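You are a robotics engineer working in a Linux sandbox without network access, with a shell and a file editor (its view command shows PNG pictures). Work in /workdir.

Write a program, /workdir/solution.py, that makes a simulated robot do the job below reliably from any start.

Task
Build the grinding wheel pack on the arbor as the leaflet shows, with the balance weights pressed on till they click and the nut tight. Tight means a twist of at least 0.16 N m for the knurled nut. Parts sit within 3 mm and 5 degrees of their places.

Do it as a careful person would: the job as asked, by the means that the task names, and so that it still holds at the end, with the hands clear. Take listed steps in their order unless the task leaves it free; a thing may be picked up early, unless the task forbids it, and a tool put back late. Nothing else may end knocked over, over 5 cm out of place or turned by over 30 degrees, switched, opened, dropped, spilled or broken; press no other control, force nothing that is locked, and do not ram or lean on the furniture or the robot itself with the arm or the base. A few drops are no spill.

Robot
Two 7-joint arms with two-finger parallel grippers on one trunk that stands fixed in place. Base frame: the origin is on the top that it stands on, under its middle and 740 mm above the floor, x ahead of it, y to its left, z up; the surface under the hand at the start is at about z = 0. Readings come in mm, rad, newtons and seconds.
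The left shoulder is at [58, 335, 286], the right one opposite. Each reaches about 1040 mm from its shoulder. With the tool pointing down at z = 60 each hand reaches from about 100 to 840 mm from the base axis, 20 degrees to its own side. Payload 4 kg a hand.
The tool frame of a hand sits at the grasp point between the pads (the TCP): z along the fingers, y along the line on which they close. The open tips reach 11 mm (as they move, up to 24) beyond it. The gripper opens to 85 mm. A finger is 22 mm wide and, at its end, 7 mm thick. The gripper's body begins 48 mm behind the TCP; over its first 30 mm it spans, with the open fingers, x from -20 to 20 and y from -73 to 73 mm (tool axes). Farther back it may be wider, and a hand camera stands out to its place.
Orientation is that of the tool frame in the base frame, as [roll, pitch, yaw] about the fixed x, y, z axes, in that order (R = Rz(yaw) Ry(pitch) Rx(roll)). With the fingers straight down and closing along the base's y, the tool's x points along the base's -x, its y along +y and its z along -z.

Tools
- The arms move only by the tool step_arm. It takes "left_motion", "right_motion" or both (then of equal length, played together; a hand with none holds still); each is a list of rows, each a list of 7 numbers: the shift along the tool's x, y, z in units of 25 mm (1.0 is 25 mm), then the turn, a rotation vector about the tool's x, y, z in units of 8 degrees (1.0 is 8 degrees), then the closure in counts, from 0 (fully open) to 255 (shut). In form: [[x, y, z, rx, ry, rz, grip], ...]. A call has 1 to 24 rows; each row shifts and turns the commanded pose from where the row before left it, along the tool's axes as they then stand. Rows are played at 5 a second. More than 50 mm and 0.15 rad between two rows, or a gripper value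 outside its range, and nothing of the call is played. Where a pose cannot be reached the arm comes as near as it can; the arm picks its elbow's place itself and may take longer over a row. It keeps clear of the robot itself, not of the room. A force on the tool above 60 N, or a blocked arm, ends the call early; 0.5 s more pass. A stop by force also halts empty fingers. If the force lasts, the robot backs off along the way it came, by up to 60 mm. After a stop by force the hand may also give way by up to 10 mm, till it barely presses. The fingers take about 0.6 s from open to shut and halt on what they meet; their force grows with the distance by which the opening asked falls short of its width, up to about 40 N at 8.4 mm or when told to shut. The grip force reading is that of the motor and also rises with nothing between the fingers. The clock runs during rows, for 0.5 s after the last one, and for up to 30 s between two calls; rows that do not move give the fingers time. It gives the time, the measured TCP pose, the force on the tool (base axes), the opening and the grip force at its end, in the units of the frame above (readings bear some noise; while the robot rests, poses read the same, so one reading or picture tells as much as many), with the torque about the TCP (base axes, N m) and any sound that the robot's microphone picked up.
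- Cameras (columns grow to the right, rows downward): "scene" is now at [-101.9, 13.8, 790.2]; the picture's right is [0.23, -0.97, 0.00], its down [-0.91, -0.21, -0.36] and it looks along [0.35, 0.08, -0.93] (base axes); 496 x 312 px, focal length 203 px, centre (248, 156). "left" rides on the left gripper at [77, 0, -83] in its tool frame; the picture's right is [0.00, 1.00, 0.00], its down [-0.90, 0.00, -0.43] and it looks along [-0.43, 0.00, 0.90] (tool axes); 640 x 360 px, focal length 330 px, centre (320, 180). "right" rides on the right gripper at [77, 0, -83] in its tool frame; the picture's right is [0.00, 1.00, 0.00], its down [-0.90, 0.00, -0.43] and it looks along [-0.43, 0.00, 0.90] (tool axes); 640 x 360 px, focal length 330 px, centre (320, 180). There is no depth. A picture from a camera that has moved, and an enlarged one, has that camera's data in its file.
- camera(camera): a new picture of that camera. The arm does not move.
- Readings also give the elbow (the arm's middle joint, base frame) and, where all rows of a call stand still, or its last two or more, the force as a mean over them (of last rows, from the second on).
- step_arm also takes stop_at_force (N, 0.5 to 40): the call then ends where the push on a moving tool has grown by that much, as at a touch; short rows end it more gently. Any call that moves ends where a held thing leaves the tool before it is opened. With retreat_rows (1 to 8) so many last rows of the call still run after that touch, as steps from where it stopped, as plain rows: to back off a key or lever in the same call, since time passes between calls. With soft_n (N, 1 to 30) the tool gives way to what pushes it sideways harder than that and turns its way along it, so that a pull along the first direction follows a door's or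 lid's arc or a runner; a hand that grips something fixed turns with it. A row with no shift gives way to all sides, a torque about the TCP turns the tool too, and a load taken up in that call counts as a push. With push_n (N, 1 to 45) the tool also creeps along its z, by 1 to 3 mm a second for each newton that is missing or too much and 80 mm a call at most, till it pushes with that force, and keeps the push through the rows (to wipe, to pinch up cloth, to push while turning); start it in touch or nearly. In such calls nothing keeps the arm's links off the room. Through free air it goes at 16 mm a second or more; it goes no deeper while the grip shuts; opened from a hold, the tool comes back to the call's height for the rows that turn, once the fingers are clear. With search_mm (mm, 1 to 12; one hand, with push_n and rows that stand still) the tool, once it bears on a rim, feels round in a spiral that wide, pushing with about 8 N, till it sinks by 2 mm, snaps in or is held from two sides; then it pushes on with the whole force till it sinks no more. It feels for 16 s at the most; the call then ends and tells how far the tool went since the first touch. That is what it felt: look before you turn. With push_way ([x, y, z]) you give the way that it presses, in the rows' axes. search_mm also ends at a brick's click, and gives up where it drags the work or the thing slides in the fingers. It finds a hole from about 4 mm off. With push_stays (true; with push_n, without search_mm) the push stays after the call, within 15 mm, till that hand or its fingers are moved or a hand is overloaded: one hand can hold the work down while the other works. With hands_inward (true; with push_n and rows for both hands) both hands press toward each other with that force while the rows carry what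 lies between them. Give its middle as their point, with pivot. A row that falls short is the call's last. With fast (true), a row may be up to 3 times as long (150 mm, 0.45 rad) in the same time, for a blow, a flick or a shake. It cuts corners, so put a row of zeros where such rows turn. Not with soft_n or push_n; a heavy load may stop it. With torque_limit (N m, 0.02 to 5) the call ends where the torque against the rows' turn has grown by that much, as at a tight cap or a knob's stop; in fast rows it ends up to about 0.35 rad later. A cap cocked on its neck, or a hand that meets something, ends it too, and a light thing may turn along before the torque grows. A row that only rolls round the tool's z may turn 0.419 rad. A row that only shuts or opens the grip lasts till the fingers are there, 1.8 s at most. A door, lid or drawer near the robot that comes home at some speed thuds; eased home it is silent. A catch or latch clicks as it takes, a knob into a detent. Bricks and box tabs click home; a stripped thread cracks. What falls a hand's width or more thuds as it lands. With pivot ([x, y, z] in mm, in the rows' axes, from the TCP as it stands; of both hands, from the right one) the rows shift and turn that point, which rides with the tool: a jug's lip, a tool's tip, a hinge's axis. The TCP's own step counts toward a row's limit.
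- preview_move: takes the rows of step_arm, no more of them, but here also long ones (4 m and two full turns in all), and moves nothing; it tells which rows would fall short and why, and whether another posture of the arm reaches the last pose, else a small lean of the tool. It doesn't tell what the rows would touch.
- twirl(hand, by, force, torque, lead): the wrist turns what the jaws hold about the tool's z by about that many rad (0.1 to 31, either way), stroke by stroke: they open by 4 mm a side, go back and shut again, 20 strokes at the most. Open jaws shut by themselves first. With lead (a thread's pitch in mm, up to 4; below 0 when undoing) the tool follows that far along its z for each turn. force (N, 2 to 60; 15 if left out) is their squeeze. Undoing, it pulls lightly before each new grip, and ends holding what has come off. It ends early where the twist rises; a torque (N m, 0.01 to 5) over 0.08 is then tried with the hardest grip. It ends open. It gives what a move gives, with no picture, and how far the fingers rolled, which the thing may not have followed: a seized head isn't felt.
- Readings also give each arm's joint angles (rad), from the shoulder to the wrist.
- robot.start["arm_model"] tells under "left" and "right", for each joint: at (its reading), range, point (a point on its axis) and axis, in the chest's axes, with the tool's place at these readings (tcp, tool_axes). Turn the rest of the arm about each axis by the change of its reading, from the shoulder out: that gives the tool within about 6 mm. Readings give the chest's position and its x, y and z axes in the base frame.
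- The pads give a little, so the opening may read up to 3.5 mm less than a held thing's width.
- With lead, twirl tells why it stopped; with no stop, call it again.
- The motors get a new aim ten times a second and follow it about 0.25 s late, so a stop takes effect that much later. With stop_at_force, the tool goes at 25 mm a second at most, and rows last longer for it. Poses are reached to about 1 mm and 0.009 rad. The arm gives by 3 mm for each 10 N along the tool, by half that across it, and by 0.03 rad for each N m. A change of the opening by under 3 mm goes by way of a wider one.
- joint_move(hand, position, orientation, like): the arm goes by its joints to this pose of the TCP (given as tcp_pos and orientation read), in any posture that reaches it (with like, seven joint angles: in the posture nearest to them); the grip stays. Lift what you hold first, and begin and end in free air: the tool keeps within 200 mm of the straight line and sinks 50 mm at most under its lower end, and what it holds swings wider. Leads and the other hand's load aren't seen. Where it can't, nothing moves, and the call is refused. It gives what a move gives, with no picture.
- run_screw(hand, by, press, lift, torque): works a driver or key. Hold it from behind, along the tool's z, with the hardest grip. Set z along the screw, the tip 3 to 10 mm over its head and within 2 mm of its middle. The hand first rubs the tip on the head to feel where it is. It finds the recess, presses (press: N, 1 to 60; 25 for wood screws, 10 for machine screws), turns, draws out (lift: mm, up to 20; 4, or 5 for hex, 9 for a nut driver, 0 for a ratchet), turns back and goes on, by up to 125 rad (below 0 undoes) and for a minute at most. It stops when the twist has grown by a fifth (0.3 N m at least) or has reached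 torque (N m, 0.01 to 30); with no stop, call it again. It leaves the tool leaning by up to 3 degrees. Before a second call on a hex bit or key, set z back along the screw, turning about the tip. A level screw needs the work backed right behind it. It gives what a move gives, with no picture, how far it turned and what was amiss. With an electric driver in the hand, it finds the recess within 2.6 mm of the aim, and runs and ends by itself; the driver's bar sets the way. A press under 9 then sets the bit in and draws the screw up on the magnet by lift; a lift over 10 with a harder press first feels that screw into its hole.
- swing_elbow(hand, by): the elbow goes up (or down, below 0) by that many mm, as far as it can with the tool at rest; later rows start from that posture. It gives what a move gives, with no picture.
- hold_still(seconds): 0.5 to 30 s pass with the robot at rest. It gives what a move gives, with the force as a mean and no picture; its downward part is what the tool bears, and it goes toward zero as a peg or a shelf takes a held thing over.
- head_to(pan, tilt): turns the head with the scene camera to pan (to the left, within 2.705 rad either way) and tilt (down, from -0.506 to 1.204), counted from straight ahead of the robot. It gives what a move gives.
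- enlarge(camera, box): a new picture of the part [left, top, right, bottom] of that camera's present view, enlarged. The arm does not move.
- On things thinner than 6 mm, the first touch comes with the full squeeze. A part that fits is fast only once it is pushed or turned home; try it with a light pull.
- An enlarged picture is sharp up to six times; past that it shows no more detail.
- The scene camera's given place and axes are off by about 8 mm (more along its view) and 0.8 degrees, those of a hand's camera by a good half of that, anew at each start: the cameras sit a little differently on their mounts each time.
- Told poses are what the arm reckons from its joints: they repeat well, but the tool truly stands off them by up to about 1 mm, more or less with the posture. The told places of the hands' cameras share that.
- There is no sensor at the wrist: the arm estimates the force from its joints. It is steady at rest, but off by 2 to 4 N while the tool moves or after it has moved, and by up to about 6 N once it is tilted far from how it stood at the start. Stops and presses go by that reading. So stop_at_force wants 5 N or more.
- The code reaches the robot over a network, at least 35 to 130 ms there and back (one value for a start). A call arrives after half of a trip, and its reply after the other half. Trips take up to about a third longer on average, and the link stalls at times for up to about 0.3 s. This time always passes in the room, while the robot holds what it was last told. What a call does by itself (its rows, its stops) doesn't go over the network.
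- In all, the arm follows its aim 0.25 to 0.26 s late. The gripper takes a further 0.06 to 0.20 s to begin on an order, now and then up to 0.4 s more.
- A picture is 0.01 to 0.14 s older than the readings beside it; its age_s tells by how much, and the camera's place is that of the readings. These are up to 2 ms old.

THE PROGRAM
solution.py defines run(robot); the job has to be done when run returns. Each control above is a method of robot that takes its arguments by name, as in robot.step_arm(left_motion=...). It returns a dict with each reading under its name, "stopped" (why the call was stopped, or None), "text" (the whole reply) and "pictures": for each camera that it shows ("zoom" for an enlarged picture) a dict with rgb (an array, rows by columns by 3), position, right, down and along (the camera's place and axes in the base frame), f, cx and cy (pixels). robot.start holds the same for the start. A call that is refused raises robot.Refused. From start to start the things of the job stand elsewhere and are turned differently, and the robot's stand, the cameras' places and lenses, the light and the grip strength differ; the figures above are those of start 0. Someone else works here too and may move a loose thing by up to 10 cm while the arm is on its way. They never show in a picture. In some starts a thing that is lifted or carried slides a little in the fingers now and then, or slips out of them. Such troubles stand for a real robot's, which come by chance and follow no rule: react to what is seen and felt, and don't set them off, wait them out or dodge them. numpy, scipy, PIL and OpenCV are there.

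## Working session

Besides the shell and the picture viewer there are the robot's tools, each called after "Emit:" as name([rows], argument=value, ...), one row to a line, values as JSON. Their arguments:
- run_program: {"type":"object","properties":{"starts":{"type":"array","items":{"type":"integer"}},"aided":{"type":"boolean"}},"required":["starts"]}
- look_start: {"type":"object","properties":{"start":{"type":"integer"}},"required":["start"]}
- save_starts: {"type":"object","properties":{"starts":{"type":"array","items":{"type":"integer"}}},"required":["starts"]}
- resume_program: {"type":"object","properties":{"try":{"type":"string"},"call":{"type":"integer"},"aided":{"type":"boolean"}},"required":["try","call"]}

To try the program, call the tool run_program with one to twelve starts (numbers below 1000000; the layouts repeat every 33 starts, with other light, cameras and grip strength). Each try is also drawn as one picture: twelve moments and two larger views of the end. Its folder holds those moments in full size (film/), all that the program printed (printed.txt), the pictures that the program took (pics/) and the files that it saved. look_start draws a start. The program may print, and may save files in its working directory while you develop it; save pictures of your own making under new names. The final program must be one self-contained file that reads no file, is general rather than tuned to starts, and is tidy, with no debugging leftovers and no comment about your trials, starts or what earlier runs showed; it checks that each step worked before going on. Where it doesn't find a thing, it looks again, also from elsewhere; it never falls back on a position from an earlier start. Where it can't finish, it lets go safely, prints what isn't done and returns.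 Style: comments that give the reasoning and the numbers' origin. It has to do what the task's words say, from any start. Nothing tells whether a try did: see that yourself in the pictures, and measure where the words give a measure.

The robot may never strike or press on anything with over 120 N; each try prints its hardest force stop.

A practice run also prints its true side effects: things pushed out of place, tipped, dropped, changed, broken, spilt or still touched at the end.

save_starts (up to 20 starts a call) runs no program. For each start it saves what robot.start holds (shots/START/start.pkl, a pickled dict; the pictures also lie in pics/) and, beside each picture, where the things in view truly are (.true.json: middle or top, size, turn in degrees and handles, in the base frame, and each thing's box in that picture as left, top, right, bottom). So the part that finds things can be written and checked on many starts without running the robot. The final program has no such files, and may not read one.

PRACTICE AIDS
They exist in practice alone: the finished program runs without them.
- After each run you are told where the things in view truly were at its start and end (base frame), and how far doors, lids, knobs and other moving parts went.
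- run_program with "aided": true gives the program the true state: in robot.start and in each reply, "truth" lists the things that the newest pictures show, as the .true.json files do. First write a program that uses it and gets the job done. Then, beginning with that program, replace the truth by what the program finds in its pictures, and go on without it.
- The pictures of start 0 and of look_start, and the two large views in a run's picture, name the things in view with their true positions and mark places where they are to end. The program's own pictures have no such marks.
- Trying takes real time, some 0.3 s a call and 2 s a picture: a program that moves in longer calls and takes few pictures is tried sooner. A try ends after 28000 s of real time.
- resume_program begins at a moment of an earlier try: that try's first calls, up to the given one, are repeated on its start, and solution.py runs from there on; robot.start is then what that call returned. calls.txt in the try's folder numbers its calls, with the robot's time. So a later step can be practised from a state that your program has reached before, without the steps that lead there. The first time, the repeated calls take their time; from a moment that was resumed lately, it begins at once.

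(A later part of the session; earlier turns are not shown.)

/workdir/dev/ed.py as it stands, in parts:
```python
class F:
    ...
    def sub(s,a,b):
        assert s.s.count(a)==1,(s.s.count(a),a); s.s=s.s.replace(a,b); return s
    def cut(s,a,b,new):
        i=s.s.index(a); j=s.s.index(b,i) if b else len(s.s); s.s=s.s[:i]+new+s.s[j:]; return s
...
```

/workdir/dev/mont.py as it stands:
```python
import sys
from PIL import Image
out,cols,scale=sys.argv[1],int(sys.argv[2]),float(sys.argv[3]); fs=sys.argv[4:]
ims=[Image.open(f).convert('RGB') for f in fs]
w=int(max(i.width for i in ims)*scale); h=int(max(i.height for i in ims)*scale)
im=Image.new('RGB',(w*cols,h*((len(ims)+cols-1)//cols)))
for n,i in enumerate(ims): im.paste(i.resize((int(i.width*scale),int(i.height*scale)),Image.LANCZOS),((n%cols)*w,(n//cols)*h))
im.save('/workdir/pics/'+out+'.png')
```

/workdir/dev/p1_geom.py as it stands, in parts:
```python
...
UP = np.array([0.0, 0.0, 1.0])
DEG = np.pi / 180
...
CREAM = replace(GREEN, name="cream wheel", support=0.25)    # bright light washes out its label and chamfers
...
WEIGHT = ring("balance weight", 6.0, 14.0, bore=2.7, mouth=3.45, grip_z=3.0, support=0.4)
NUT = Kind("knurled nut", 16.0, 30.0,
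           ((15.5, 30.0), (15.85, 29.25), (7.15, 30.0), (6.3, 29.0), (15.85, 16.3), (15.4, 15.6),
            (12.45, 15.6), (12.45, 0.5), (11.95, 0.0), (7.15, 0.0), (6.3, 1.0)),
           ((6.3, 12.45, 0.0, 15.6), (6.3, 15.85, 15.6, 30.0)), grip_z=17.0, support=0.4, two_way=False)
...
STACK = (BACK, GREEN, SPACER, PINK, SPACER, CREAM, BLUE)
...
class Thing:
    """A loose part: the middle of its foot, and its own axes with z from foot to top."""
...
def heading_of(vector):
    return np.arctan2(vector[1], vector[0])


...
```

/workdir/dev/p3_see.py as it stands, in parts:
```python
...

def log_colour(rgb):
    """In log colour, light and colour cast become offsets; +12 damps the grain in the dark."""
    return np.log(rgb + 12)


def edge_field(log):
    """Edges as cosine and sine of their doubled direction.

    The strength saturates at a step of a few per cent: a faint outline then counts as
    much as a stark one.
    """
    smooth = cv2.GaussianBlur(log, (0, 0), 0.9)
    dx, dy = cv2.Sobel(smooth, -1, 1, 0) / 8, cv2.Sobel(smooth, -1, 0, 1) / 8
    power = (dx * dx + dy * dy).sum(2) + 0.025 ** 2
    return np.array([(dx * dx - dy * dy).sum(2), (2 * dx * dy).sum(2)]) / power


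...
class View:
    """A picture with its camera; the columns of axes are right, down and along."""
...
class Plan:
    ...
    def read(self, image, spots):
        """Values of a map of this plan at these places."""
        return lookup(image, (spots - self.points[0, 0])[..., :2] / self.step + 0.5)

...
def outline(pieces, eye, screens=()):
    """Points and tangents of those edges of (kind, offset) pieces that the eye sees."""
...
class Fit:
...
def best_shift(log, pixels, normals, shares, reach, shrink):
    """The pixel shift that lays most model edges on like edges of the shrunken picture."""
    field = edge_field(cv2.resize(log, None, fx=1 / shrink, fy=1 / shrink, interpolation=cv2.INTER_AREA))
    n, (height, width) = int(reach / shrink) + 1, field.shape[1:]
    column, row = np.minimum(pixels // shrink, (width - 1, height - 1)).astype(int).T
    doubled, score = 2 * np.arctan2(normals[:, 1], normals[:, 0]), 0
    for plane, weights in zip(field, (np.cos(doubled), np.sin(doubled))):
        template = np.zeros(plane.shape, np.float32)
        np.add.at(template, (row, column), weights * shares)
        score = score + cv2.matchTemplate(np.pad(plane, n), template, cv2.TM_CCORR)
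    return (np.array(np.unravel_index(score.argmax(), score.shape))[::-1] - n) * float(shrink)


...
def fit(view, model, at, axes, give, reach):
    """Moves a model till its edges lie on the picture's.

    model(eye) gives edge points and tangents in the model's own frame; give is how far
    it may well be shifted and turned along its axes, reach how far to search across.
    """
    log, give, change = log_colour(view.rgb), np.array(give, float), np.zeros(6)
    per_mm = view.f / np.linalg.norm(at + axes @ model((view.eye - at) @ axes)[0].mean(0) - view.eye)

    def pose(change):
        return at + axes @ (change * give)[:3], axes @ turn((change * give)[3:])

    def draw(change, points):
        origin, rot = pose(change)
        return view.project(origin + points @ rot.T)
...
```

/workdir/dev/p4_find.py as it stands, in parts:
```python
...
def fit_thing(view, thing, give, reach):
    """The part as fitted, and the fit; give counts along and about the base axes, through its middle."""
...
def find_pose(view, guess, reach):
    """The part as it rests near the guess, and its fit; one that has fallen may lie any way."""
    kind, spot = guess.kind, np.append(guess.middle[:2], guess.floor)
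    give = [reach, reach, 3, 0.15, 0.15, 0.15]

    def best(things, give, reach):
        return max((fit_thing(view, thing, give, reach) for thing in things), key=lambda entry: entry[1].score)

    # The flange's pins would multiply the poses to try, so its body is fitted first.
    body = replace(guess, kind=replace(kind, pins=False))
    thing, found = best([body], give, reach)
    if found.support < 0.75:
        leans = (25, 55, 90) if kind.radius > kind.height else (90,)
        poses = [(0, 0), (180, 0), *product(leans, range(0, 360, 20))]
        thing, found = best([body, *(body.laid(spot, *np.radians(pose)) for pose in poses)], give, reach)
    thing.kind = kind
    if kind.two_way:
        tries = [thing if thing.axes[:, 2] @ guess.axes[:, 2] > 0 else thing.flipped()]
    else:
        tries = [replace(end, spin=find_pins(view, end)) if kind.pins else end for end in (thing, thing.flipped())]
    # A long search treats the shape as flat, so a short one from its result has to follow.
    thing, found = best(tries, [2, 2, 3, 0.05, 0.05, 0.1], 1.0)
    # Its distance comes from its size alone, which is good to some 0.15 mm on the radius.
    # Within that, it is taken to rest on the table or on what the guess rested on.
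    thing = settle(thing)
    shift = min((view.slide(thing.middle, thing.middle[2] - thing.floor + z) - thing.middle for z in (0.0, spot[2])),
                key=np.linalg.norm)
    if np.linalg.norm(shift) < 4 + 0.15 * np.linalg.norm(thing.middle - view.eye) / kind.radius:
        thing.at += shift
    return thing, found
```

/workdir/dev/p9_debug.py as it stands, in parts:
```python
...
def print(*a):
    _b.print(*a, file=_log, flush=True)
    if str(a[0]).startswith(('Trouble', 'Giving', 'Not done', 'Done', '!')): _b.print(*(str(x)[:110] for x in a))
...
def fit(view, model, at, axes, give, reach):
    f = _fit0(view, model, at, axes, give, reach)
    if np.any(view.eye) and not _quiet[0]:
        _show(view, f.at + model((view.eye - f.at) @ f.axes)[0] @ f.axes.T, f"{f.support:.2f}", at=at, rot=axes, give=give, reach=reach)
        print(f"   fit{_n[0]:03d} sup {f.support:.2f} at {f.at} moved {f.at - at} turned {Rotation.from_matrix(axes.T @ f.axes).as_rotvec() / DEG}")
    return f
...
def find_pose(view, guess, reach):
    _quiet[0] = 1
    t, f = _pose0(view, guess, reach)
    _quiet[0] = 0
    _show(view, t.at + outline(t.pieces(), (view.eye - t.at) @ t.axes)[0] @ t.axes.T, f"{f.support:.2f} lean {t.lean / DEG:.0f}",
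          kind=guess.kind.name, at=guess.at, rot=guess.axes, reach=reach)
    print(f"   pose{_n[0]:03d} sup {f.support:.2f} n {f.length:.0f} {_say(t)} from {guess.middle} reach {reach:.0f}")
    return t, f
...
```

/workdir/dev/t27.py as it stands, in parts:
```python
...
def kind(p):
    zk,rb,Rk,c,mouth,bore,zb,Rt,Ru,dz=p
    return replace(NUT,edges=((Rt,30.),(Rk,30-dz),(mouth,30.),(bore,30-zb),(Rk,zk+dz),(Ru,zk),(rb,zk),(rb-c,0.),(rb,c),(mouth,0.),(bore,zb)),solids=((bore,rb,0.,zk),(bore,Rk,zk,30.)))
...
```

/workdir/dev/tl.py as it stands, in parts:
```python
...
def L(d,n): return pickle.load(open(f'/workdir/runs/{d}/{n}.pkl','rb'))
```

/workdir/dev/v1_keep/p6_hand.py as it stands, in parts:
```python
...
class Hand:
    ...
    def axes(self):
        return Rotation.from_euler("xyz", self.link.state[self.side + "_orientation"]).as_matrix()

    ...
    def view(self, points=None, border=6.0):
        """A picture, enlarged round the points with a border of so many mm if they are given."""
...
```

View /workdir/pics/m.png

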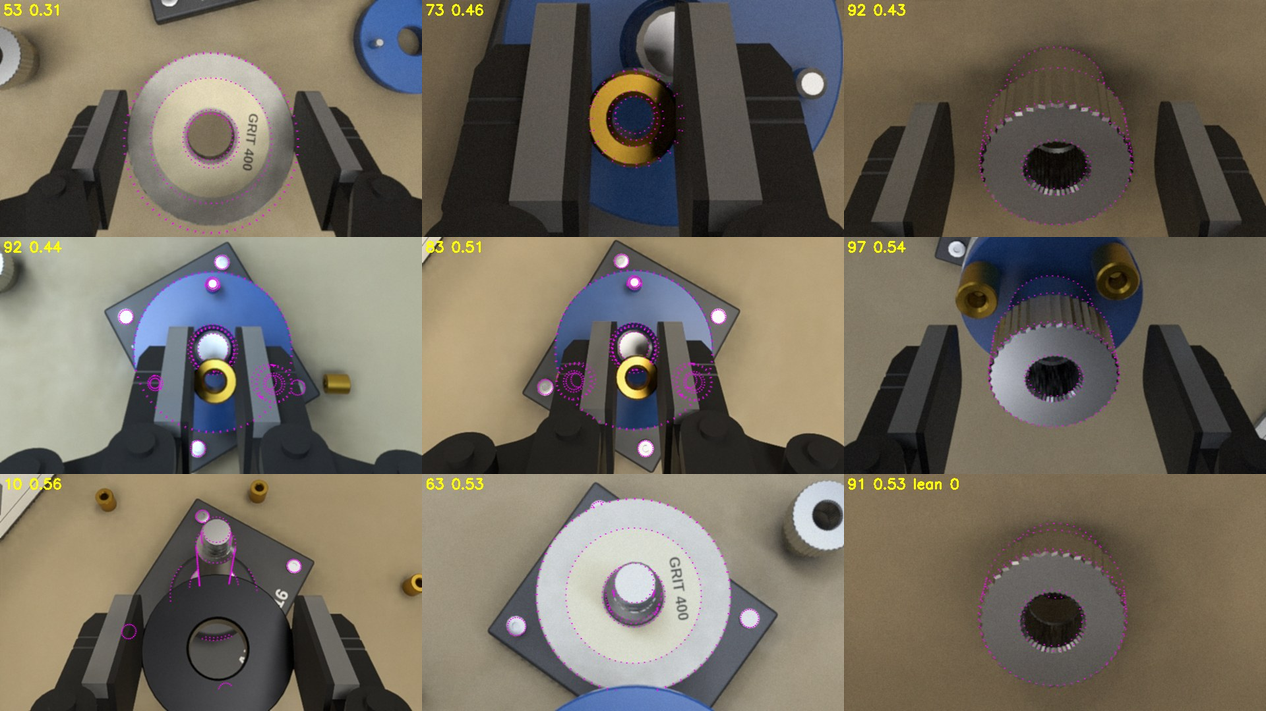

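```bash
cd /workdir && grep -n -B8 -A14 "fit053" runs/030_start28/log.txt | cut -c1-220; grep -n -B10 -A12 "fit073" runs/030_start3/log.txt | cut -c1-220; cat dev/tl.py
```

```text
146-   pose050 sup 0.83 n 205 cream wheel mid [ 539.01 -124.21    6.5 ] floor 0.0 lean 0 head 0 spin -0 from [ 538.04 -123.03    6.5 ] reach 17
147-   pose051 sup 0.68 n 198 cream wheel mid [ 539.01 -124.11    6.5 ] floor 0.0 lean 0 head 0 spin 0 from [ 539.01 -124.21    6.5 ] reach 4
148-   plan right cream wheel mid [ 539.01 -124.11    6.5 ] floor 0.0 lean 0 head 0 spin 0 tilt 35 cost -0.2 phi 75 rest None gap 58.3 14.0 ready
149-  #151 187.0 step_arm r  [537.6, -127.0, 50.2] F[-0.8, 1.4, 2.9] T-0.13 gap 72.8/0.0  
150-  #152 188.7 step_arm r {'stop_at_force': 8} [538.2, -127.0, 23.4] F[-0.7, 1.3, 2.6] T-0.06 gap 72.8/0.1  
151-   fit052 sup 0.80 at [ 538.87 -124.39    6.21] moved [-0.14 -0.28 -0.29] turned [-0.01 -0.    0.  ]
152-  #154 189.7 step_arm r  [538.4, -127.2, 23.2] F[-1.5, 1.3, 2.5] T-0.13 gap 57.6/24.3  
153-  #155 191.0 step_arm r  [537.8, -126.7, 93.9] F[0.0, 0.9, 0.5] T-0.18 gap 57.6/24.7  
154:   fit053 sup 0.31 at [ 538.05 -125.24   68.28] moved [-0.26 -1.34 -2.43] turned [-0.07  2.48  0.  ]
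155-  #157 192.7 joint_move r  [550.8, -70.2, 171.4] F[-0.5, 0.6, 0.4] T-0.22 gap 57.6/23.9  dq 0.01
156-   fit054 sup 0.80 at [552.57 -67.16 141.3 ] moved [ 0.57  0.67 -4.57] turned [-0.2  -0.35 -0.  ]
157-   fit055 sup 0.71 at [579.62 -19.92  -0.56] moved [-0.48  0.1  -0.56] turned [ 0.01  0.03 -0.13]
158-  #160 194.3 step_arm r  [578.6, -22.7, 170.5] F[-0.7, -0.1, 1.4] T-0.17 gap 57.6/24.0  
159-   fit056 sup 0.84 at [580.25 -19.85 140.06] moved [ 0.   -0.05 -0.32] turned [-0.15  0.18  0.  ]
160-  #162 197.3 step_arm r {'stop_at_force': 10} [578.5, -23.3, 124.5] F[-1.2, -0.2, 4.9] T-0.14 gap 57.6/24.2 {'stopped': 'row 3 (right hand): force'} 
161-  #163 198.2 step_arm r  [578.5, -23.3, 124.4] F[-0.8, 0.0, 4.2] T-0.09 gap 72.8/0.1  
162-  #164 199.6 step_arm r  [577.9, -23.0, 191.4] F[-0.3, 1.5, 1.0] T-0.11 gap 72.8/0.1  
163-   fit057 sup 0.57 at [580.12 -20.12  94.91] moved [ 0.43 -0.19 -0.09] turned [-0.55  0.11  0.  ]
164-Next: put on the balance flange.
165-   plan right balance flange mid [ 659.39 -107.42    5.  ] floor 0.0 lean 0 head 0 spin 0 tilt 35 cost 5.3 phi 105 rest None gap 58.1 14.0 
166-  #166 202.7 joint_move r  [669.0, -143.9, 97.2] F[0.2, 1.6, 2.4] T-0.01 gap 72.8/0.1  dq 0.01
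167-  #167 203.5 step_arm r  [669.0, -143.7, 97.4] F[0.3, 1.2, 2.7] T0.03 gap 72.8/0.0  
168-   pose058 sup 0.91 n 108 balance flange mid [ 659.25 -110.02    4.69] floor -8.3 lean 180 head 0 spin 6 from [ 659.39 -107.42    5.  ] reach 16
202-   pose070 sup 0.90 n 40 balance weight mid [ 308.28 -126.93    7.  ] floor 0.0 lean 0 head 0 spin 0 from [ 308.27 -126.9     7.  ] reach 4
203-   plan left balance weight mid [ 308.28 -126.93    7.  ] floor 0.0 lean 0 head 0 spin 0 tilt 35 cost 1.6 phi 315 rest None gap 12.0 14.0 ready
204-  #202 257.8 step_arm l  [304.0, -122.7, 56.0] F[-1.3, 0.4, 2.4] T0.21 gap 26.2/0.1  
205-  #203 259.6 step_arm l {'stop_at_force': 8} [303.9, -123.4, 28.9] F[0.5, 0.5, 0.6] T-0.02 gap 26.2/0.1  
206-   fit071 sup 0.80 at [ 308.28 -127.59    6.8 ] moved [ 0.01 -0.67 -0.2 ] turned [-0.02 -0.05  0.  ]
207-  #205 260.9 step_arm l  [303.8, -123.2, 28.7] F[0.4, 0.6, 1.1] T0.0 gap 12.2/33.1  
208-  #206 263.1 step_arm l  [304.5, -122.5, 98.0] F[-0.9, 0.2, 1.9] T0.18 gap 12.2/32.4  
209-   fit072 sup 0.87 at [ 308.55 -126.64   68.01] moved [-0.44  0.26 -1.29] turned [ 0.03  1.5  -0.  ]
210-  #208 270.5 joint_move l  [345.7, -107.6, 143.3] F[-0.3, 1.0, -0.5] T0.02 gap 12.2/32.1  dq 0.02
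211-  #209 274.4 joint_move l  [461.9, -17.9, 175.1] F[0.2, -1.0, 2.6] T0.26 gap 12.2/33.2  dq 0.04
212:   fit073 sup 0.46 at [468.41 -16.52 146.83] moved [ 0.09 -0.33  0.23] turned [ 0.33  0.13 -0.  ]
213-   fit074 sup 0.60 at [479.29 -20.17  -0.75] moved [ 0.15 -1.02 -0.75] turned [0.15 0.03 0.11]
214-  #212 275.9 step_arm l  [492.5, -10.4, 168.2] F[-0.1, 1.4, 1.5] T0.07 gap 12.2/32.6  
215-   fit075 sup 0.79 at [498.79  -8.93 138.39] moved [-0.18  0.33 -1.3 ] turned [-0.12  0.01 -0.  ]
216-  #214 281.2 step_arm l {'stop_at_force': 7} [492.5, -10.1, 146.7] F[0.0, -0.8, 4.1] T0.37 gap 12.2/32.6 {'stopped': 'row 22 (left hand): force', 'heard': 'snap'} 
217-  #215 282.2 step_arm l  [492.4, -10.1, 146.6] F[0.6, -1.3, 3.9] T0.42 gap 25.9/0.0  
218-  #216 283.4 step_arm l  [491.4, -10.2, 186.7] F[-0.5, 1.3, -0.4] T0.06 gap 25.9/0.1  
219-Next: press on a balance weight.
220-   plan left balance weight mid [634.27 100.71   7.  ] floor 0.0 lean 0 head 0 spin 0 tilt 25 cost 6.2 phi 30 rest None gap 12.0 14.0 
221-  #217 285.5 joint_move l  [610.2, 86.8, 107.9] F[-2.1, -1.4, 0.3] T0.21 gap 25.9/0.0  dq 0.01
222-  #218 286.3 step_arm l  [609.8, 86.5, 108.4] F[-2.0, -1.5, 0.1] T0.21 gap 25.9/0.1  
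223-   pose076 sup 0.95 n 32 balance weight mid [633.7  100.81   7.  ] floor 0.0 lean 0 head 0 spin 0 from [634.27 100.71   7.  ] reach 18
224-   pose077 sup 0.94 n 33 balance weight mid [633.59 100.72   7.  ] floor 0.0 lean 0 head 0 spin 0 from [633.7  100.81   7.  ] reach 4
import pickle, json, sys, glob
from PIL import Image
for f in ('p1_geom.py','p2_room.py','p3_see.py','p4_find.py','p5_plan.py','p6_hand.py','p7_job.py'):
    try: src=open('/workdir/dev/'+f).read()
    except FileNotFoundError: continue
    exec(compile(src,f,'exec'))
np.set_printoptions(precision=2,suppress=True,linewidth=170)
NAMES=['back','green','spacer','pink','spacer','cream','blue']
def truth(s,extra=()):
    th=[]
    for c in ('scene','left','right'):
        for t in json.load(open(f'/workdir/shots/{s%33}/pics/000_{c}.true.json'))['things']:
            if not any(t['centre']==y['centre'] for y in th): th.append(t)
    for t in extra:
        if not any(t['centre']==y['centre'] for y in th): th.append(t)
    out=[];w=0;leaf=None
    for t in th:
        n=t['name']
        if n=='leaflet': leaf=(t['centre'][0],t['centre'][1],np.radians(t['yaw']+90)); continue
        k={'back flange':BACK,'spacer ring':SPACER,'balance flange':BLUE,'balance weight':WEIGHT,'knurled nut':NUT}.get(n)
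        if k is None: k=(GREEN,PINK,CREAM)[w]; w+=1
        out.append(Thing(k,np.array([*t['centre'][:2],0.])))
    return out,leaf
def surveys():
    for f in sorted(glob.glob('/workdir/runs/009*/survey.pkl')):
        s=int(f.split('start')[1].split('/')[0]); d=pickle.load(open(f,'rb')); yield s,d,truth(s,d['truth'])
def overlay(view,pts,name=None,col=(255,0,255)):
    im=cv2.resize(view.rgb.astype(np.uint8),None,fx=2,fy=2,interpolation=cv2.INTER_CUBIC)
    for u,v in view.project(pts)*2-.5:
        if abs(u)<1e4 and abs(v)<1e4: cv2.circle(im,(int(u*16),int(v*16)),16,col,-1,cv2.LINE_AA,4)
    if name: Image.fromarray(im).save(name)
    return im
def L(d,n): return pickle.load(open(f'/workdir/runs/{d}/{n}.pkl','rb'))
```

```bash
cd /workdir && cat > dev/t29.py <<'E'
exec(open('/workdir/dev/tl.py').read())
for d,n,k in (('030_start28','fit053',CREAM),('030_start3','fit073',WEIGHT),('030_start29','fit085',WEIGHT),('030_start2','fit077',WEIGHT),('030_start28','fit086',WEIGHT)):
    p=L(d,n); v=View(p['rgb'].astype(np.float32),p['eye'],p['axes'],p['f'],p['centre'])
    model=lambda eye: outline([(k,np.zeros(3))],eye)
    at,ax=p['at'],p['rot']
    for i in range(3):
        f=fit(v,model,at,ax,p['give'],p['reach']); print(d,n,i,'%.2f'%f.support,f.at,Rotation.from_matrix(p['rot'].T@f.axes).as_rotvec()/DEG); at,ax=f.at,f.axes
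    for dz in (-6,-3,3):
        f=fit(v,model,p['at']+dz*UP,p['rot'],p['give'],p['reach']); print('   dz',dz,'%.2f'%f.support,f.at)
E
python3 dev/t29.py; grep -A3 "pose058" runs/030_start28/log.txt | cut -c1-200; python3 dev/mont.py m 2 0.8 runs/030_start28/fit058.jpg runs/030_start28/fit059.jpg runs/029_start27/fit065.jpg runs/029_start27/fit066.jpg
```

```text
030_start28 fit053 0 0.31 [ 538.05 -125.24   68.28] [-0.07  2.48  0.  ]
030_start28 fit053 1 0.48 [ 538.09 -124.77   64.47] [ 0.33  2.76 -0.01]
030_start28 fit053 2 0.90 [ 538.34 -124.59   63.33] [-0.01  1.79 -0.  ]
   dz -6 0.90 [ 538.37 -124.59   63.32]
   dz -3 0.90 [ 538.37 -124.59   63.34]
   dz 3 0.28 [ 537.56 -125.74   71.98]
030_start3 fit073 0 0.46 [468.41 -16.52 146.83] [ 0.33  0.13 -0.  ]
030_start3 fit073 1 0.50 [468.34 -16.52 146.91] [0.54 0.41 0.  ]
030_start3 fit073 2 0.55 [468.19 -16.47 146.73] [0.95 0.96 0.  ]
   dz -6 0.69 [468.17 -16.49 141.81]
   dz -3 0.65 [468.14 -16.48 143.65]
   dz 3 0.59 [468.18 -16.31 147.91]
030_start29 fit085 0 0.53 [473.01 -10.47 145.03] [ 0.02 -0.25  0.  ]
030_start29 fit085 1 0.80 [472.99 -10.65 145.74] [ 0.35 -0.3   0.  ]
030_start29 fit085 2 0.53 [473.19 -10.5  145.28] [ 0.74 -0.29  0.  ]
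   dz -6 0.57 [472.66  -9.26 140.68]
   dz -3 0.52 [472.86 -10.06 143.54]
   dz 3 0.46 [473.41 -11.4  148.47]
030_start2 fit077 0 0.54 [429.6    6.7  146.09] [-0.44  1.88  0.  ]
030_start2 fit077 1 0.82 [429.38   6.85 144.88] [-0.57  2.25  0.  ]
030_start2 fit077 2 0.75 [429.29   6.78 144.92] [-0.96  2.5   0.01]
   dz -6 0.57 [429.45   6.91 143.8 ]
   dz -3 0.84 [429.5    6.88 144.56]
   dz 3 0.60 [429.75   6.74 147.04]
030_start28 fit086 0 0.54 [580.25 -42.76 140.71] [ 0.11 -0.81  0.  ]
030_start28 fit086 1 0.67 [580.24 -42.86 140.03] [0.22 0.12 0.  ]
030_start28 fit086 2 0.53 [580.27 -42.89 139.92] [ 0.26 -0.48  0.  ]
   dz -6 0.60 [580.7  -43.97 134.  ]
   dz -3 0.69 [580.32 -43.12 138.65]
   dz 3 0.66 [580.34 -42.26 143.52]
   pose058 sup 0.91 n 108 balance flange mid [ 659.25 -110.02    4.69] floor -8.3 lean 180 head 0 spin 6 from [ 659.39 -107.42    5.  ] reach 16
   pose059 sup 0.91 n 128 balance flange mid [ 659.33 -110.19    5.  ] floor 0.0 lean 0 head 0 spin 52 from [ 659.25 -110.02    4.69] reach 4
   plan right balance flange mid [ 659.33 -110.19    5.  ] floor 0.0 lean 0 head 0 spin 52 tilt 35 cost -0.1 phi 105 rest None gap 58.1 14.0 ready
  #171 205.3 step_arm r  [660.4, -112.5, 55.3] F[0.8, 0.0, 2.5] T-0.11 gap 72.8/0.2  
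```

View /workdir/pics/m.png

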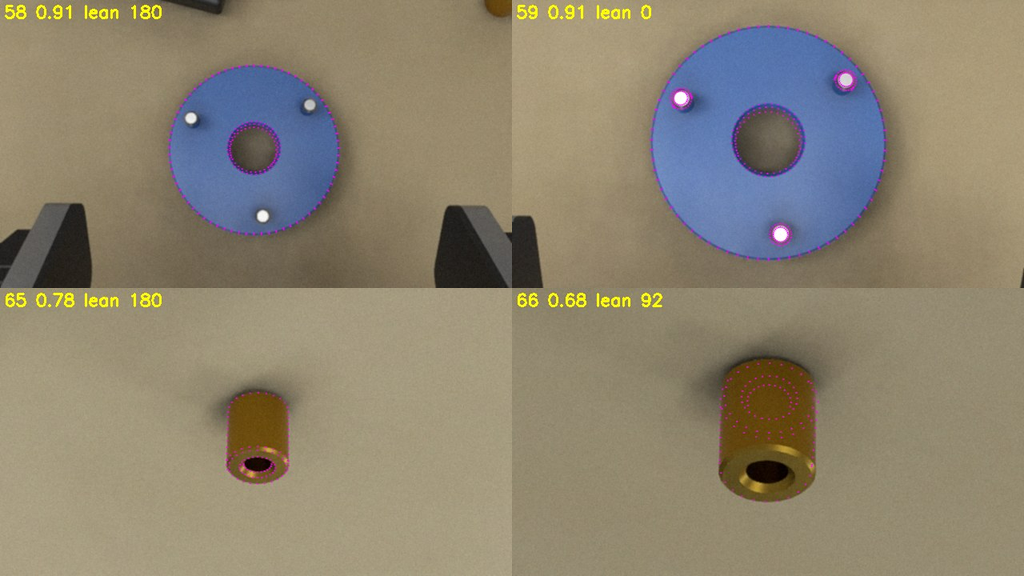

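```bash
cd /workdir && cat > dev/t30.py <<'E'
import pickle,time,re
exec(open('/workdir/dev/tl.py').read())
KINDS={k.name:k for k in (*STACK,WEIGHT,NUT)}
from multiprocessing import Pool
rows=[]
for lg in sorted(glob.glob('runs/030*/log.txt')+glob.glob('runs/029*27/log.txt')):
    ls=open(lg).read().split('\n')
    for i,l in enumerate(ls):
        m=re.match(r'\s+pose(\d+) sup ([\d.]+) n (\d+) (.*?)\*? mid \[(.*?)\] floor (\S+) lean (\d+).*reach (\d+)',l)
        if not m: continue
        junk='wrong colour' in ls[i+1] or float(m[2])<0.35
        if junk or float(m[2])<0.72 or int(m[7])>0: rows.append((lg[:-7]+f'fit{m[1]}.pkl',float(m[2]),junk,int(m[7])))
_src=open('/workdir/dev/p3_see.py').read()
def one(r):
    d=pickle.load(open(r[0],'rb')); v=View(d['rgb'].astype(np.float32),d['eye'],d['axes'],d['f'],d['centre'])
    out=f"{r[0][5:-4]} {d['kind'][-6:]} {'JUNK' if r[2] else '    '} r{d['reach']:2.0f}"
    for off in (12,24,40):
        globals()['log_colour']=lambda rgb: np.log(rgb+off)
        t,f=find_pose(v,Thing(KINDS[d['kind']],d['at'],axes=d['rot']),d['reach'])
        out+=f" | {f.support:.2f} {t.lean/DEG:3.0f}"
    return out
cv2.setNumThreads(1)
print(len(rows))
for x in Pool(2).map(one,rows): print(x)
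E
time python3 dev/t30.py
```

```text
91
029_start27/fit022 r ring      r16 | 0.64   0 | 0.64   0 | 0.64   0
029_start27/fit065 weight      r18 | 0.78   0 | 0.88   0 | 0.92   0
029_start27/fit066 weight      r 4 | 0.68  88 | 0.60  88 | 0.57   0
029_start27/fit070 weight      r18 | 0.77  90 | 0.77  90 | 0.77  90
029_start27/fit071 weight      r 4 | 0.71  90 | 0.74  90 | 0.68  90
029_start27/fit072 weight      r18 | 0.92  89 | 0.95  89 | 0.95  90
029_start27/fit073 weight      r 4 | 0.94  89 | 0.95  89 | 0.96  89
029_start27/fit075 weight JUNK r18 | 0.17  88 | 0.04  89 | 0.01  89
029_start27/fit087 weight JUNK r18 | 0.16  90 | 0.18  87 | 0.13  90
029_start27/fit088 weight      r18 | 0.48  87 | 0.54  88 | 0.51  88
029_start27/fit089 weight      r 4 | 0.59  89 | 0.49  90 | 0.38  90
029_start27/fit090 weight      r18 | 0.92  89 | 0.93  89 | 0.96  89
029_start27/fit091 weight      r 4 | 0.91  89 | 0.93  89 | 0.94  89
029_start27/fit092 weight      r18 | 0.52  89 | 0.38  90 | 0.72  89
029_start27/fit093 weight      r 4 | 0.57  88 | 0.59  88 | 0.62  88
029_start27/fit094 weight      r18 | 0.94  89 | 0.95  89 | 0.95  89
029_start27/fit095 weight      r 4 | 0.85  89 | 0.93  89 | 0.93  89
029_start27/fit096 weight      r18 | 0.77  88 | 0.75  88 | 0.75  88
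029_start27/fit097 weight      r 4 | 0.78  88 | 0.77  88 | 0.75  88
029_start27/fit098 weight      r18 | 0.96  89 | 0.93  89 | 0.94  89
029_start27/fit099 weight      r 4 | 0.90  89 | 0.89  89 | 0.89  89
029_start27/fit102 weight      r18 | 0.95  89 | 0.95  90 | 0.94  90
029_start27/fit103 weight      r 4 | 0.95  90 | 0.95  90 | 0.93  90
029_start27/fit110 weight      r10 | 0.93  85 | 0.92  85 | 0.92  84
029_start27/fit111 weight      r 4 | 0.92  85 | 0.92  85 | 0.91  84
029_start27/fit112 weight      r18 | 0.92  89 | 0.86  89 | 0.91  89
029_start27/fit113 weight      r 4 | 0.83  89 | 0.84  90 | 0.87  90
029_start27/fit135 weight      r18 | 0.77   0 | 0.95   0 | 0.91   0
029_start27/fit136 weight      r 4 | 0.91   0 | 0.93   0 | 0.95   0
029_start27/fit139 weight      r18 | 0.94  89 | 0.96  90 | 0.95  90
029_start27/fit140 weight      r 4 | 0.97  89 | 0.98  89 | 0.98  89
030_start1/fit053  wheel      r17 | 0.60   0 | 0.59   0 | 0.57   0
030_start1/fit054  wheel      r 4 | 0.67   0 | 0.67   0 | 0.64   0
030_start1/fit082 weight      r10 | 0.36  88 | 0.51  90 | 0.56  90
030_start1/fit083 weight JUNK r27 | 0.59  88 | 0.45  88 | 0.39  88
030_start1/fit084 weight JUNK r27 | 0.31  89 | 0.43  88 | 0.40  88
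030_start1/fit085 weight JUNK r27 | 0.50  82 | 0.54  83 | 0.49  83
030_start1/fit086 weight JUNK r27 | 0.00   0 | 0.00   0 | 0.00   0
030_start1/fit094 weight      r10 | 0.53  89 | 0.54  89 | 0.60  89
030_start1/fit095 weight      r 4 | 0.52  90 | 0.59  90 | 0.71  90
030_start1/fit096 weight      r27 | 0.40  88 | 0.36  89 | 0.43  87
030_start1/fit097 weight JUNK r27 | 0.32   0 | 0.40  81 | 0.42  81
030_start1/fit098 weight      r27 | 0.42  84 | 0.39  84 | 0.39  84
030_start1/fit099 weight JUNK r27 | 0.00   0 | 0.00   0 | 0.00   0
030_start1/fit100 weight      r10 | 0.52  88 | 0.26  89 | 0.57  90
030_start1/fit101 weight JUNK r 4 | 0.30  89 | 0.50  90 | 0.50  90
030_start1/fit102 weight JUNK r27 | 0.58  89 | 0.42  86 | 0.42  86
030_start1/fit103 weight      r27 | 0.44  80 | 0.44  80 | 0.46  80
030_start1/fit104 weight JUNK r27 | 0.53  84 | 0.53  84 | 0.43  84
030_start1/fit107 weight      r10 | 0.45  88 | 0.41  88 | 0.41  88
030_start1/fit108 weight      r10 | 0.37  88 | 0.36  87 | 0.38  87
030_start1/fit109 weight      r10 | 0.56  87 | 0.60  87 | 0.61  88
030_start1/fit110 weight      r 4 | 0.56  87 | 0.55  88 | 0.61  88
030_start1/fit111 weight      r18 | 0.94  89 | 0.94  89 | 0.93  89
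030_start1/fit112 weight      r 4 | 0.94  89 | 0.93  89 | 0.94  89
030_start1/fit123 ed nut      r 4 | 0.64   0 | 0.67   0 | 0.68   0
030_start2/fit089 ed nut      r 4 | 0.69   0 | 0.67   0 | 0.66   0
030_start28/fit023 r ring      r16 | 0.70   0 | 0.69   0 | 0.70   0
030_start28/fit051  wheel      r 4 | 0.68   0 | 0.68   0 | 0.69   0
030_start28/fit058 flange      r16 | 0.91 180 | 0.90 180 | 0.89 180
030_start28/fit088 ed nut      r 4 | 0.67   0 | 0.71   0 | 0.71   0
030_start29/fit023 r ring      r 4 | 0.69   0 | 0.68   0 | 0.67   0
030_start29/fit048  wheel      r17 | 0.65   0 | 0.64   0 | 0.61   0
030_start29/fit049  wheel      r 4 | 0.53   0 | 0.52   0 | 0.48   0
030_start29/fit058 flange      r16 | 0.86 180 | 0.86 180 | 0.85 180
030_start29/fit089 ed nut      r 4 | 0.64   0 | 0.66   0 | 0.68   0
030_start3/fit026 r ring      r13 | 0.66   0 | 0.65   0 | 0.66   0
030_start3/fit042 r ring      r16 | 0.69   0 | 0.69   0 | 0.70   0
030_start3/fit052  wheel      r 4 | 0.68   0 | 0.67   0 | 0.65   0
030_start3/fit060 flange      r16 | 0.92 180 | 0.92 180 | 0.91 180
030_start3/fit091 ed nut      r 4 | 0.53   0 | 0.59   0 | 0.64   0
030_start30/fit086 ed nut      r 4 | 0.61   0 | 0.57   0 | 0.56   0
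030_start31/fit008 flange JUNK r13 | 0.10  59 | 0.08  59 | 0.07  59
030_start32/fit074 weight JUNK r27 | 0.60  85 | 0.55  84 | 0.50  84
030_start32/fit075 weight JUNK r27 | 0.50  89 | 0.42  89 | 0.53  89
030_start32/fit076 weight JUNK r27 | 0.54  83 | 0.49  83 | 0.46  83
030_start32/fit077 weight JUNK r27 | 0.63  90 | 0.45  89 | 0.46  89
030_start32/fit078 weight JUNK r27 | 0.66  89 | 0.66  89 | 0.64  89
030_start32/fit093 weight JUNK r27 | 0.57  86 | 0.62  89 | 0.60  89
030_start32/fit094 weight JUNK r27 | 0.62  89 | 0.46  89 | 0.43  89
030_start32/fit095 weight JUNK r27 | 0.54  89 | 0.47  89 | 0.43  89
030_start32/fit096 weight JUNK r27 | 0.46  90 | 0.45  90 | 0.45  90
030_start32/fit099 weight      r10 | 0.55  88 | 0.82  89 | 0.79  89
030_start32/fit100 weight      r 4 | 0.56  88 | 0.63  88 | 0.59  90
030_start32/fit101 weight      r18 | 0.96  89 | 0.97  89 | 0.96  90
030_start32/fit102 weight      r 4 | 0.97  90 | 0.96  90 | 0.95  90
030_start32/fit113 weight      r18 | 0.94   0 | 0.93   0 | 0.96   0
030_start32/fit114 weight      r 4 | 0.96   0 | 0.96   0 | 0.96   0
030_start32/fit117 weight      r18 | 0.91  89 | 0.94  89 | 0.93  89
030_start32/fit118 weight      r 4 | 0.93  89 | 0.95  89 | 0.95  89
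030_start6/fit090 ed nut      r 4 | 0.71   0 | 0.71   0 | 0.71   0
real	1m55.099s
user	3m30.343s
sys	0m13.848s
```

```bash
cd /workdir && python3 dev/mont.py m 3 0.66 runs/030_start1/fit0{82,94,95}.jpg runs/030_start1/fit1{00,01,07,08}.jpg runs/030_start32/fit{099,100}.jpg
```

```text
(no output)
```

View /workdir/pics/m.png

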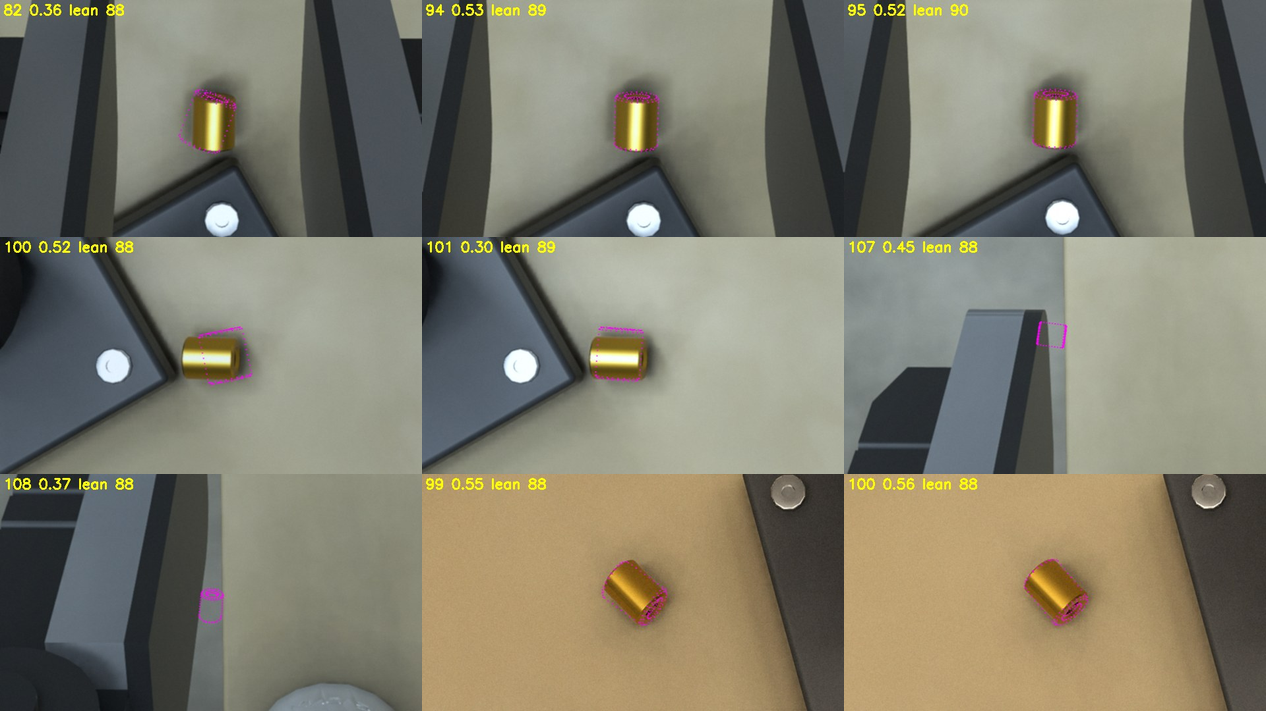

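```bash
cd /workdir && cat > dev/t31.py <<'E'
import pickle,time,re
exec(open('/workdir/dev/tl.py').read())
KINDS={k.name:k for k in (*STACK,WEIGHT,NUT)}
from multiprocessing import Pool
names='030_start1/082 030_start1/094 030_start1/095 030_start1/100 030_start1/101 030_start1/109 030_start1/110 030_start32/099 030_start32/100 029_start27/066 029_start27/070 029_start27/071 029_start27/088 029_start27/089 029_start27/092 029_start27/093 029_start27/096 029_start27/097'.split()
junk='030_start1/107 030_start1/108 030_start1/083 030_start32/074 030_start32/078 030_start32/093'.split()
base=open('/workdir/dev/p3_see.py').read()+open('/workdir/dev/p4_find.py').read()
OFF=("log, give, change = log_colour(view.rgb), ","log, give, change = np.log(view.rgb + 30), ")
SAT=lambda s:[("def edge_field(log):","def edge_field(log, knee=0.025):"),("+ 0.025 ** 2","+ knee ** 2"),("interpolation=cv2.INTER_AREA))\n    n, (h",f"interpolation=cv2.INTER_AREA), {s})\n    n, (h")]
FINE=("range(0, 360, 20)","range(0, 180, 10)")
V={'base':[], 'off':[OFF], 'off+sat.05':[OFF,*SAT(.05)], 'off+sat.1':[OFF,*SAT(.1)], 'off+fine':[OFF,FINE],'all':[OFF,*SAT(.06),FINE]}
exec(open('/workdir/dev/t31v.py').read())
def one(n):
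    d=pickle.load(open('runs/'+n.replace('/','/fit')+'.pkl','rb'))
    out=f"{n:16} {'JUNK' if n in junk else '    '} r{d['reach']:2.0f}"
    for name,subs in V.items():
        s=base
        for a,b in subs:
            assert a in s,a
            s=s.replace(a,b)
        exec(s,globals())
        v=View(d['rgb'].astype(np.float32),d['eye'],d['axes'],d['f'],d['centre'])
        t,f=find_pose(v,Thing(KINDS[d['kind']],d['at'],axes=d['rot']),d['reach'])
        out+=f" | {f.support:.2f} {t.lean/DEG:2.0f} {heading_of(t.axes[:,2])/DEG%180:3.0f} {t.middle[0]:.0f},{t.middle[1]:.0f}"
    return out
cv2.setNumThreads(1)
print(list(V))
for x in Pool(2).map(one,names+junk): print(x)
E
touch dev/t31v.py; time python3 dev/t31.py
```

```text
['base', 'off', 'off+sat.05', 'off+sat.1', 'off+fine', 'all']
030_start1/082        r10 | 0.36 88  40 566,-37 | 0.55 89  59 565,-35 | 0.55 89  59 565,-35 | 0.55 89  59 565,-35 | 0.49 89  59 565,-35 | 0.49 89  59 565,-35
030_start1/094        r10 | 0.53 89  59 565,-36 | 0.56 89  59 565,-36 | 0.56 89  59 565,-36 | 0.56 89  59 565,-36 | 0.57 89  59 565,-36 | 0.57 89  59 565,-36
030_start1/095        r 4 | 0.52 90  59 565,-36 | 0.57 90  59 565,-36 | 0.57 90  59 565,-36 | 0.57 90  59 565,-36 | 0.54 90  59 565,-36 | 0.54 90  59 565,-36
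030_start1/100        r10 | 0.52 88 162 562,-41 | 0.52 90  59 563,-38 | 0.50 90 157 562,-41 | 0.52 90  59 563,-38 | 0.20 89   4 560,-42 | 0.52 90  59 563,-38
030_start1/101        r 4 | 0.30 89 145 564,-38 | 0.49 90  59 563,-38 | 0.49 90  59 563,-38 | 0.49 90  59 563,-38 | 0.49 90  59 563,-38 | 0.49 90  59 563,-38
030_start1/109        r10 | 0.56 87  57 564,-40 | 0.61 87  57 564,-40 | 0.61 88  57 564,-40 | 0.61 87  57 564,-40 | 0.61 87  57 564,-40 | 0.62 87  57 564,-40
030_start1/110        r 4 | 0.56 87  58 564,-40 | 0.61 88  58 564,-40 | 0.61 88  58 564,-40 | 0.62 87  58 564,-40 | 0.55 87  58 564,-40 | 0.55 87  58 564,-40
030_start32/099       r10 | 0.55 88  39 301,-137 | 0.53 89  36 301,-137 | 0.81 89  29 301,-137 | 0.81 89  29 301,-137 | 0.90 90  29 301,-137 | 0.90 90  29 301,-137
030_start32/100       r 4 | 0.56 88  24 301,-137 | 0.62 89  25 301,-137 | 0.76 90  29 301,-137 | 0.77 90  29 301,-137 | 0.82 90  29 301,-137 | 0.82 90  29 301,-137
029_start27/066       r 4 | 0.68 88  43 256,-68 | 0.52 88  43 256,-68 | 0.92  0   0 257,-66 | 0.91  0   0 257,-66 | 0.54 88  43 256,-68 | 0.91  0   0 257,-66
029_start27/070       r18 | 0.77 90  59 317,-61 | 0.77 90  59 317,-61 | 0.77 90  59 317,-61 | 0.77 90  59 317,-61 | 0.77 90  59 317,-61 | 0.77 90  59 317,-61
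029_start27/071       r 4 | 0.71 90  59 317,-61 | 0.73 90  59 317,-61 | 0.69 90  59 317,-61 | 0.69 90  59 317,-61 | 0.73 90  59 317,-61 | 0.69 90  59 317,-61
029_start27/088       r18 | 0.48 87  84 298,-146 | 0.47 88  82 298,-146 | 0.47 88  82 298,-146 | 0.62 87  81 298,-146 | 0.47 88  82 298,-146 | 0.47 88  83 298,-146
029_start27/089       r 4 | 0.59 89  80 295,-146 | 0.42 90  80 295,-146 | 0.45  0   0 296,-143 | 0.33 89  64 296,-147 | 0.36  0   0 296,-143 | 0.33  0   0 296,-144
029_start27/092       r18 | 0.52 89  80 296,-147 | 0.69 90  80 297,-147 | 0.69 90  80 297,-147 | 0.69 90  80 297,-147 | 0.69 89  80 297,-147 | 0.69 89  80 297,-147
029_start27/093       r 4 | 0.57 88  80 294,-146 | 0.60 89  81 294,-146 | 0.59 88  81 294,-146 | 0.59 88  81 294,-146 | 0.60 89  81 294,-146 | 0.59 88  81 294,-146
029_start27/096       r18 | 0.77 88  99 316,-164 | 0.76 88  99 316,-164 | 0.58 90  81 297,-147 | 0.64 90  81 297,-147 | 0.76 88  99 316,-164 | 0.50 87  10 314,-163
029_start27/097       r 4 | 0.78 88  99 316,-164 | 0.78 88 100 316,-164 | 0.77 88  99 316,-164 | 0.77 88  99 316,-164 | 0.78 88 100 316,-164 | 0.77 88  99 316,-164
030_start1/107   JUNK r10 | 0.45 88  81 279,393 | 0.41 88  82 279,393 | 0.42 88  82 280,393 | 0.42 88  82 280,393 | 0.42 88  81 279,393 | 0.42 88  82 280,393
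030_start1/108   JUNK r10 | 0.37 88 174 152,393 | 0.37 87 174 155,392 | 0.37 88 175 157,392 | 0.37 88 175 157,392 | 0.37 87 174 155,392 | 0.37 88 175 157,392
030_start1/083   JUNK r27 | 0.59 88 146 612,1 | 0.41 88   0 571,-17 | 0.41 88   0 571,-17 | 0.45 86   1 571,-18 | 0.41 88   0 571,-17 | 0.49 89 130 601,9
030_start32/074  JUNK r27 | 0.60 85 180 241,-220 | 0.53 84   2 241,-219 | 0.55 84   1 241,-218 | 0.56 84   2 241,-218 | 0.69 85  89 242,-219 | 0.69 83  90 244,-221
030_start32/078  JUNK r27 | 0.66 89 158 280,-231 | 0.47 88   0 281,-231 | 0.63 90 157 280,-231 | 0.63 90 157 280,-231 | 0.68 87 150 280,-230 | 0.57 90 149 281,-230
030_start32/093  JUNK r27 | 0.57 86 158 267,-227 | 0.58 89   1 241,-182 | 0.58 89   1 241,-182 | 0.62 90  59 263,-220 | 0.54 87 158 267,-227 | 0.60 87   1 241,-182
real	0m57.732s
user	1m42.946s
sys	0m5.804s
```

```bash
cd /workdir/dev && mkdir -p v3 && cp p*.py v3/ && cat > /tmp/e.py <<'E'
from ed import F
with F('p3_see.py') as f:
    f.sub('''def log_colour(rgb):
    """In log colour, light and colour cast become offsets; +12 damps the grain in the dark."""
    return np.log(rgb + 12)


def edge_field(log):
    """Edges as cosine and sine of their doubled direction.

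    The strength saturates at a step of a few per cent: a faint outline then counts as
    much as a stark one.
    """''','''def log_colour(rgb, damping=12):
    """In log colour, light and colour cast become offsets; the damping hides the grain in the dark."""
    return np.log(rgb + damping)


def edge_field(log, knee=0.025):
    """Edges as cosine and sine of their doubled direction.

    The strength saturates at a step of a few per cent, the knee: a faint outline then
    counts as much as a stark one.
    """''')
    f.sub("+ 0.025 ** 2","+ knee ** 2")
    f.sub('''    field = edge_field(cv2.resize(log, None, fx=1 / shrink, fy=1 / shrink, interpolation=cv2.INTER_AREA))
''','''    # Shrinking steepens the rims of shadows; the higher knee keeps them from passing for outlines.
    field = edge_field(cv2.resize(log, None, fx=1 / shrink, fy=1 / shrink, interpolation=cv2.INTER_AREA), 0.07)
''')
    f.sub("log, give, change = log_colour(view.rgb), ","log, give, change = log_colour(view.rgb, 30), ")
with F('p4_find.py') as f:
    f.cut('''    give = [reach, reach, 3, 0.15, 0.15, 0.15]
''','''    # The flange's pins would''','''    give = [reach, reach, 3, 0.15, 0.15, 0.15]
    # Its distance comes from its size alone, which is good to some 0.15 mm on the radius.
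    leeway = 4 + 0.15 * np.linalg.norm(guess.middle - view.eye) / kind.radius

    def best(things, give, reach):
        """The best fit that isn't sunk in the table."""
        return max((fit_thing(view, thing, give, reach) for thing in things),
                   key=lambda entry: (entry[0].floor > -leeway, entry[1].score))

''')
    f.sub("*product(leans, range(0, 360, 20))]","*product(leans, range(0, 360, 20 if len(leans) > 1 else 15))]") if 0 else None
    f.sub('''    # Its distance comes from its size alone, which is good to some 0.15 mm on the radius.
    # Within that, it is taken to rest on the table or on what the guess rested on.
''','''    # Within the leeway, it is taken to rest on the table or on what the guess rested on.
''')
    f.sub("< 4 + 0.15 * np.linalg.norm(thing.middle - view.eye) / kind.radius:","< leeway:")
E
cat ed.py; PYTHONPATH=. python3 /tmp/e.py; sed -n '/^def find_pose/,$p' p4_find.py
```

```text
class F:
    def __init__(s,n): s.p='/workdir/dev/'+n; s.s=open(s.p).read()
    def sub(s,a,b):
        assert s.s.count(a)==1,(s.s.count(a),a); s.s=s.s.replace(a,b); return s
    def cut(s,a,b,new):
        i=s.s.index(a); j=s.s.index(b,i) if b else len(s.s); s.s=s.s[:i]+new+s.s[j:]; return s
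    def __enter__(s): return s
    def __exit__(s,t,*a):
        if t is None: open(s.p,'w').write(s.s)
def find_pose(view, guess, reach):
    """The part as it rests near the guess, and its fit; one that has fallen may lie any way."""
    kind, spot = guess.kind, np.append(guess.middle[:2], guess.floor)
    give = [reach, reach, 3, 0.15, 0.15, 0.15]
    # Its distance comes from its size alone, which is good to some 0.15 mm on the radius.
    leeway = 4 + 0.15 * np.linalg.norm(guess.middle - view.eye) / kind.radius

    def best(things, give, reach):
        """The best fit that isn't sunk in the table."""
        return max((fit_thing(view, thing, give, reach) for thing in things),
                   key=lambda entry: (entry[0].floor > -leeway, entry[1].score))

    # The flange's pins would multiply the poses to try, so its body is fitted first.
    body = replace(guess, kind=replace(kind, pins=False))
    thing, found = best([body], give, reach)
    if found.support < 0.75:
        leans = (25, 55, 90) if kind.radius > kind.height else (90,)
        poses = [(0, 0), (180, 0), *product(leans, range(0, 360, 20))]
        thing, found = best([body, *(body.laid(spot, *np.radians(pose)) for pose in poses)], give, reach)
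    thing.kind = kind
    if kind.two_way:
        tries = [thing if thing.axes[:, 2] @ guess.axes[:, 2] > 0 else thing.flipped()]
    else:
        tries = [replace(end, spin=find_pins(view, end)) if kind.pins else end for end in (thing, thing.flipped())]
    # A long search treats the shape as flat, so a short one from its result has to follow.
    thing, found = best(tries, [2, 2, 3, 0.05, 0.05, 0.1], 1.0)
    # Within the leeway, it is taken to rest on the table or on what the guess rested on.
    thing = settle(thing)
    shift = min((view.slide(thing.middle, thing.middle[2] - thing.floor + z) - thing.middle for z in (0.0, spot[2])),
                key=np.linalg.norm)
    if np.linalg.norm(shift) < leeway:
        thing.at += shift
    return thing, found
```

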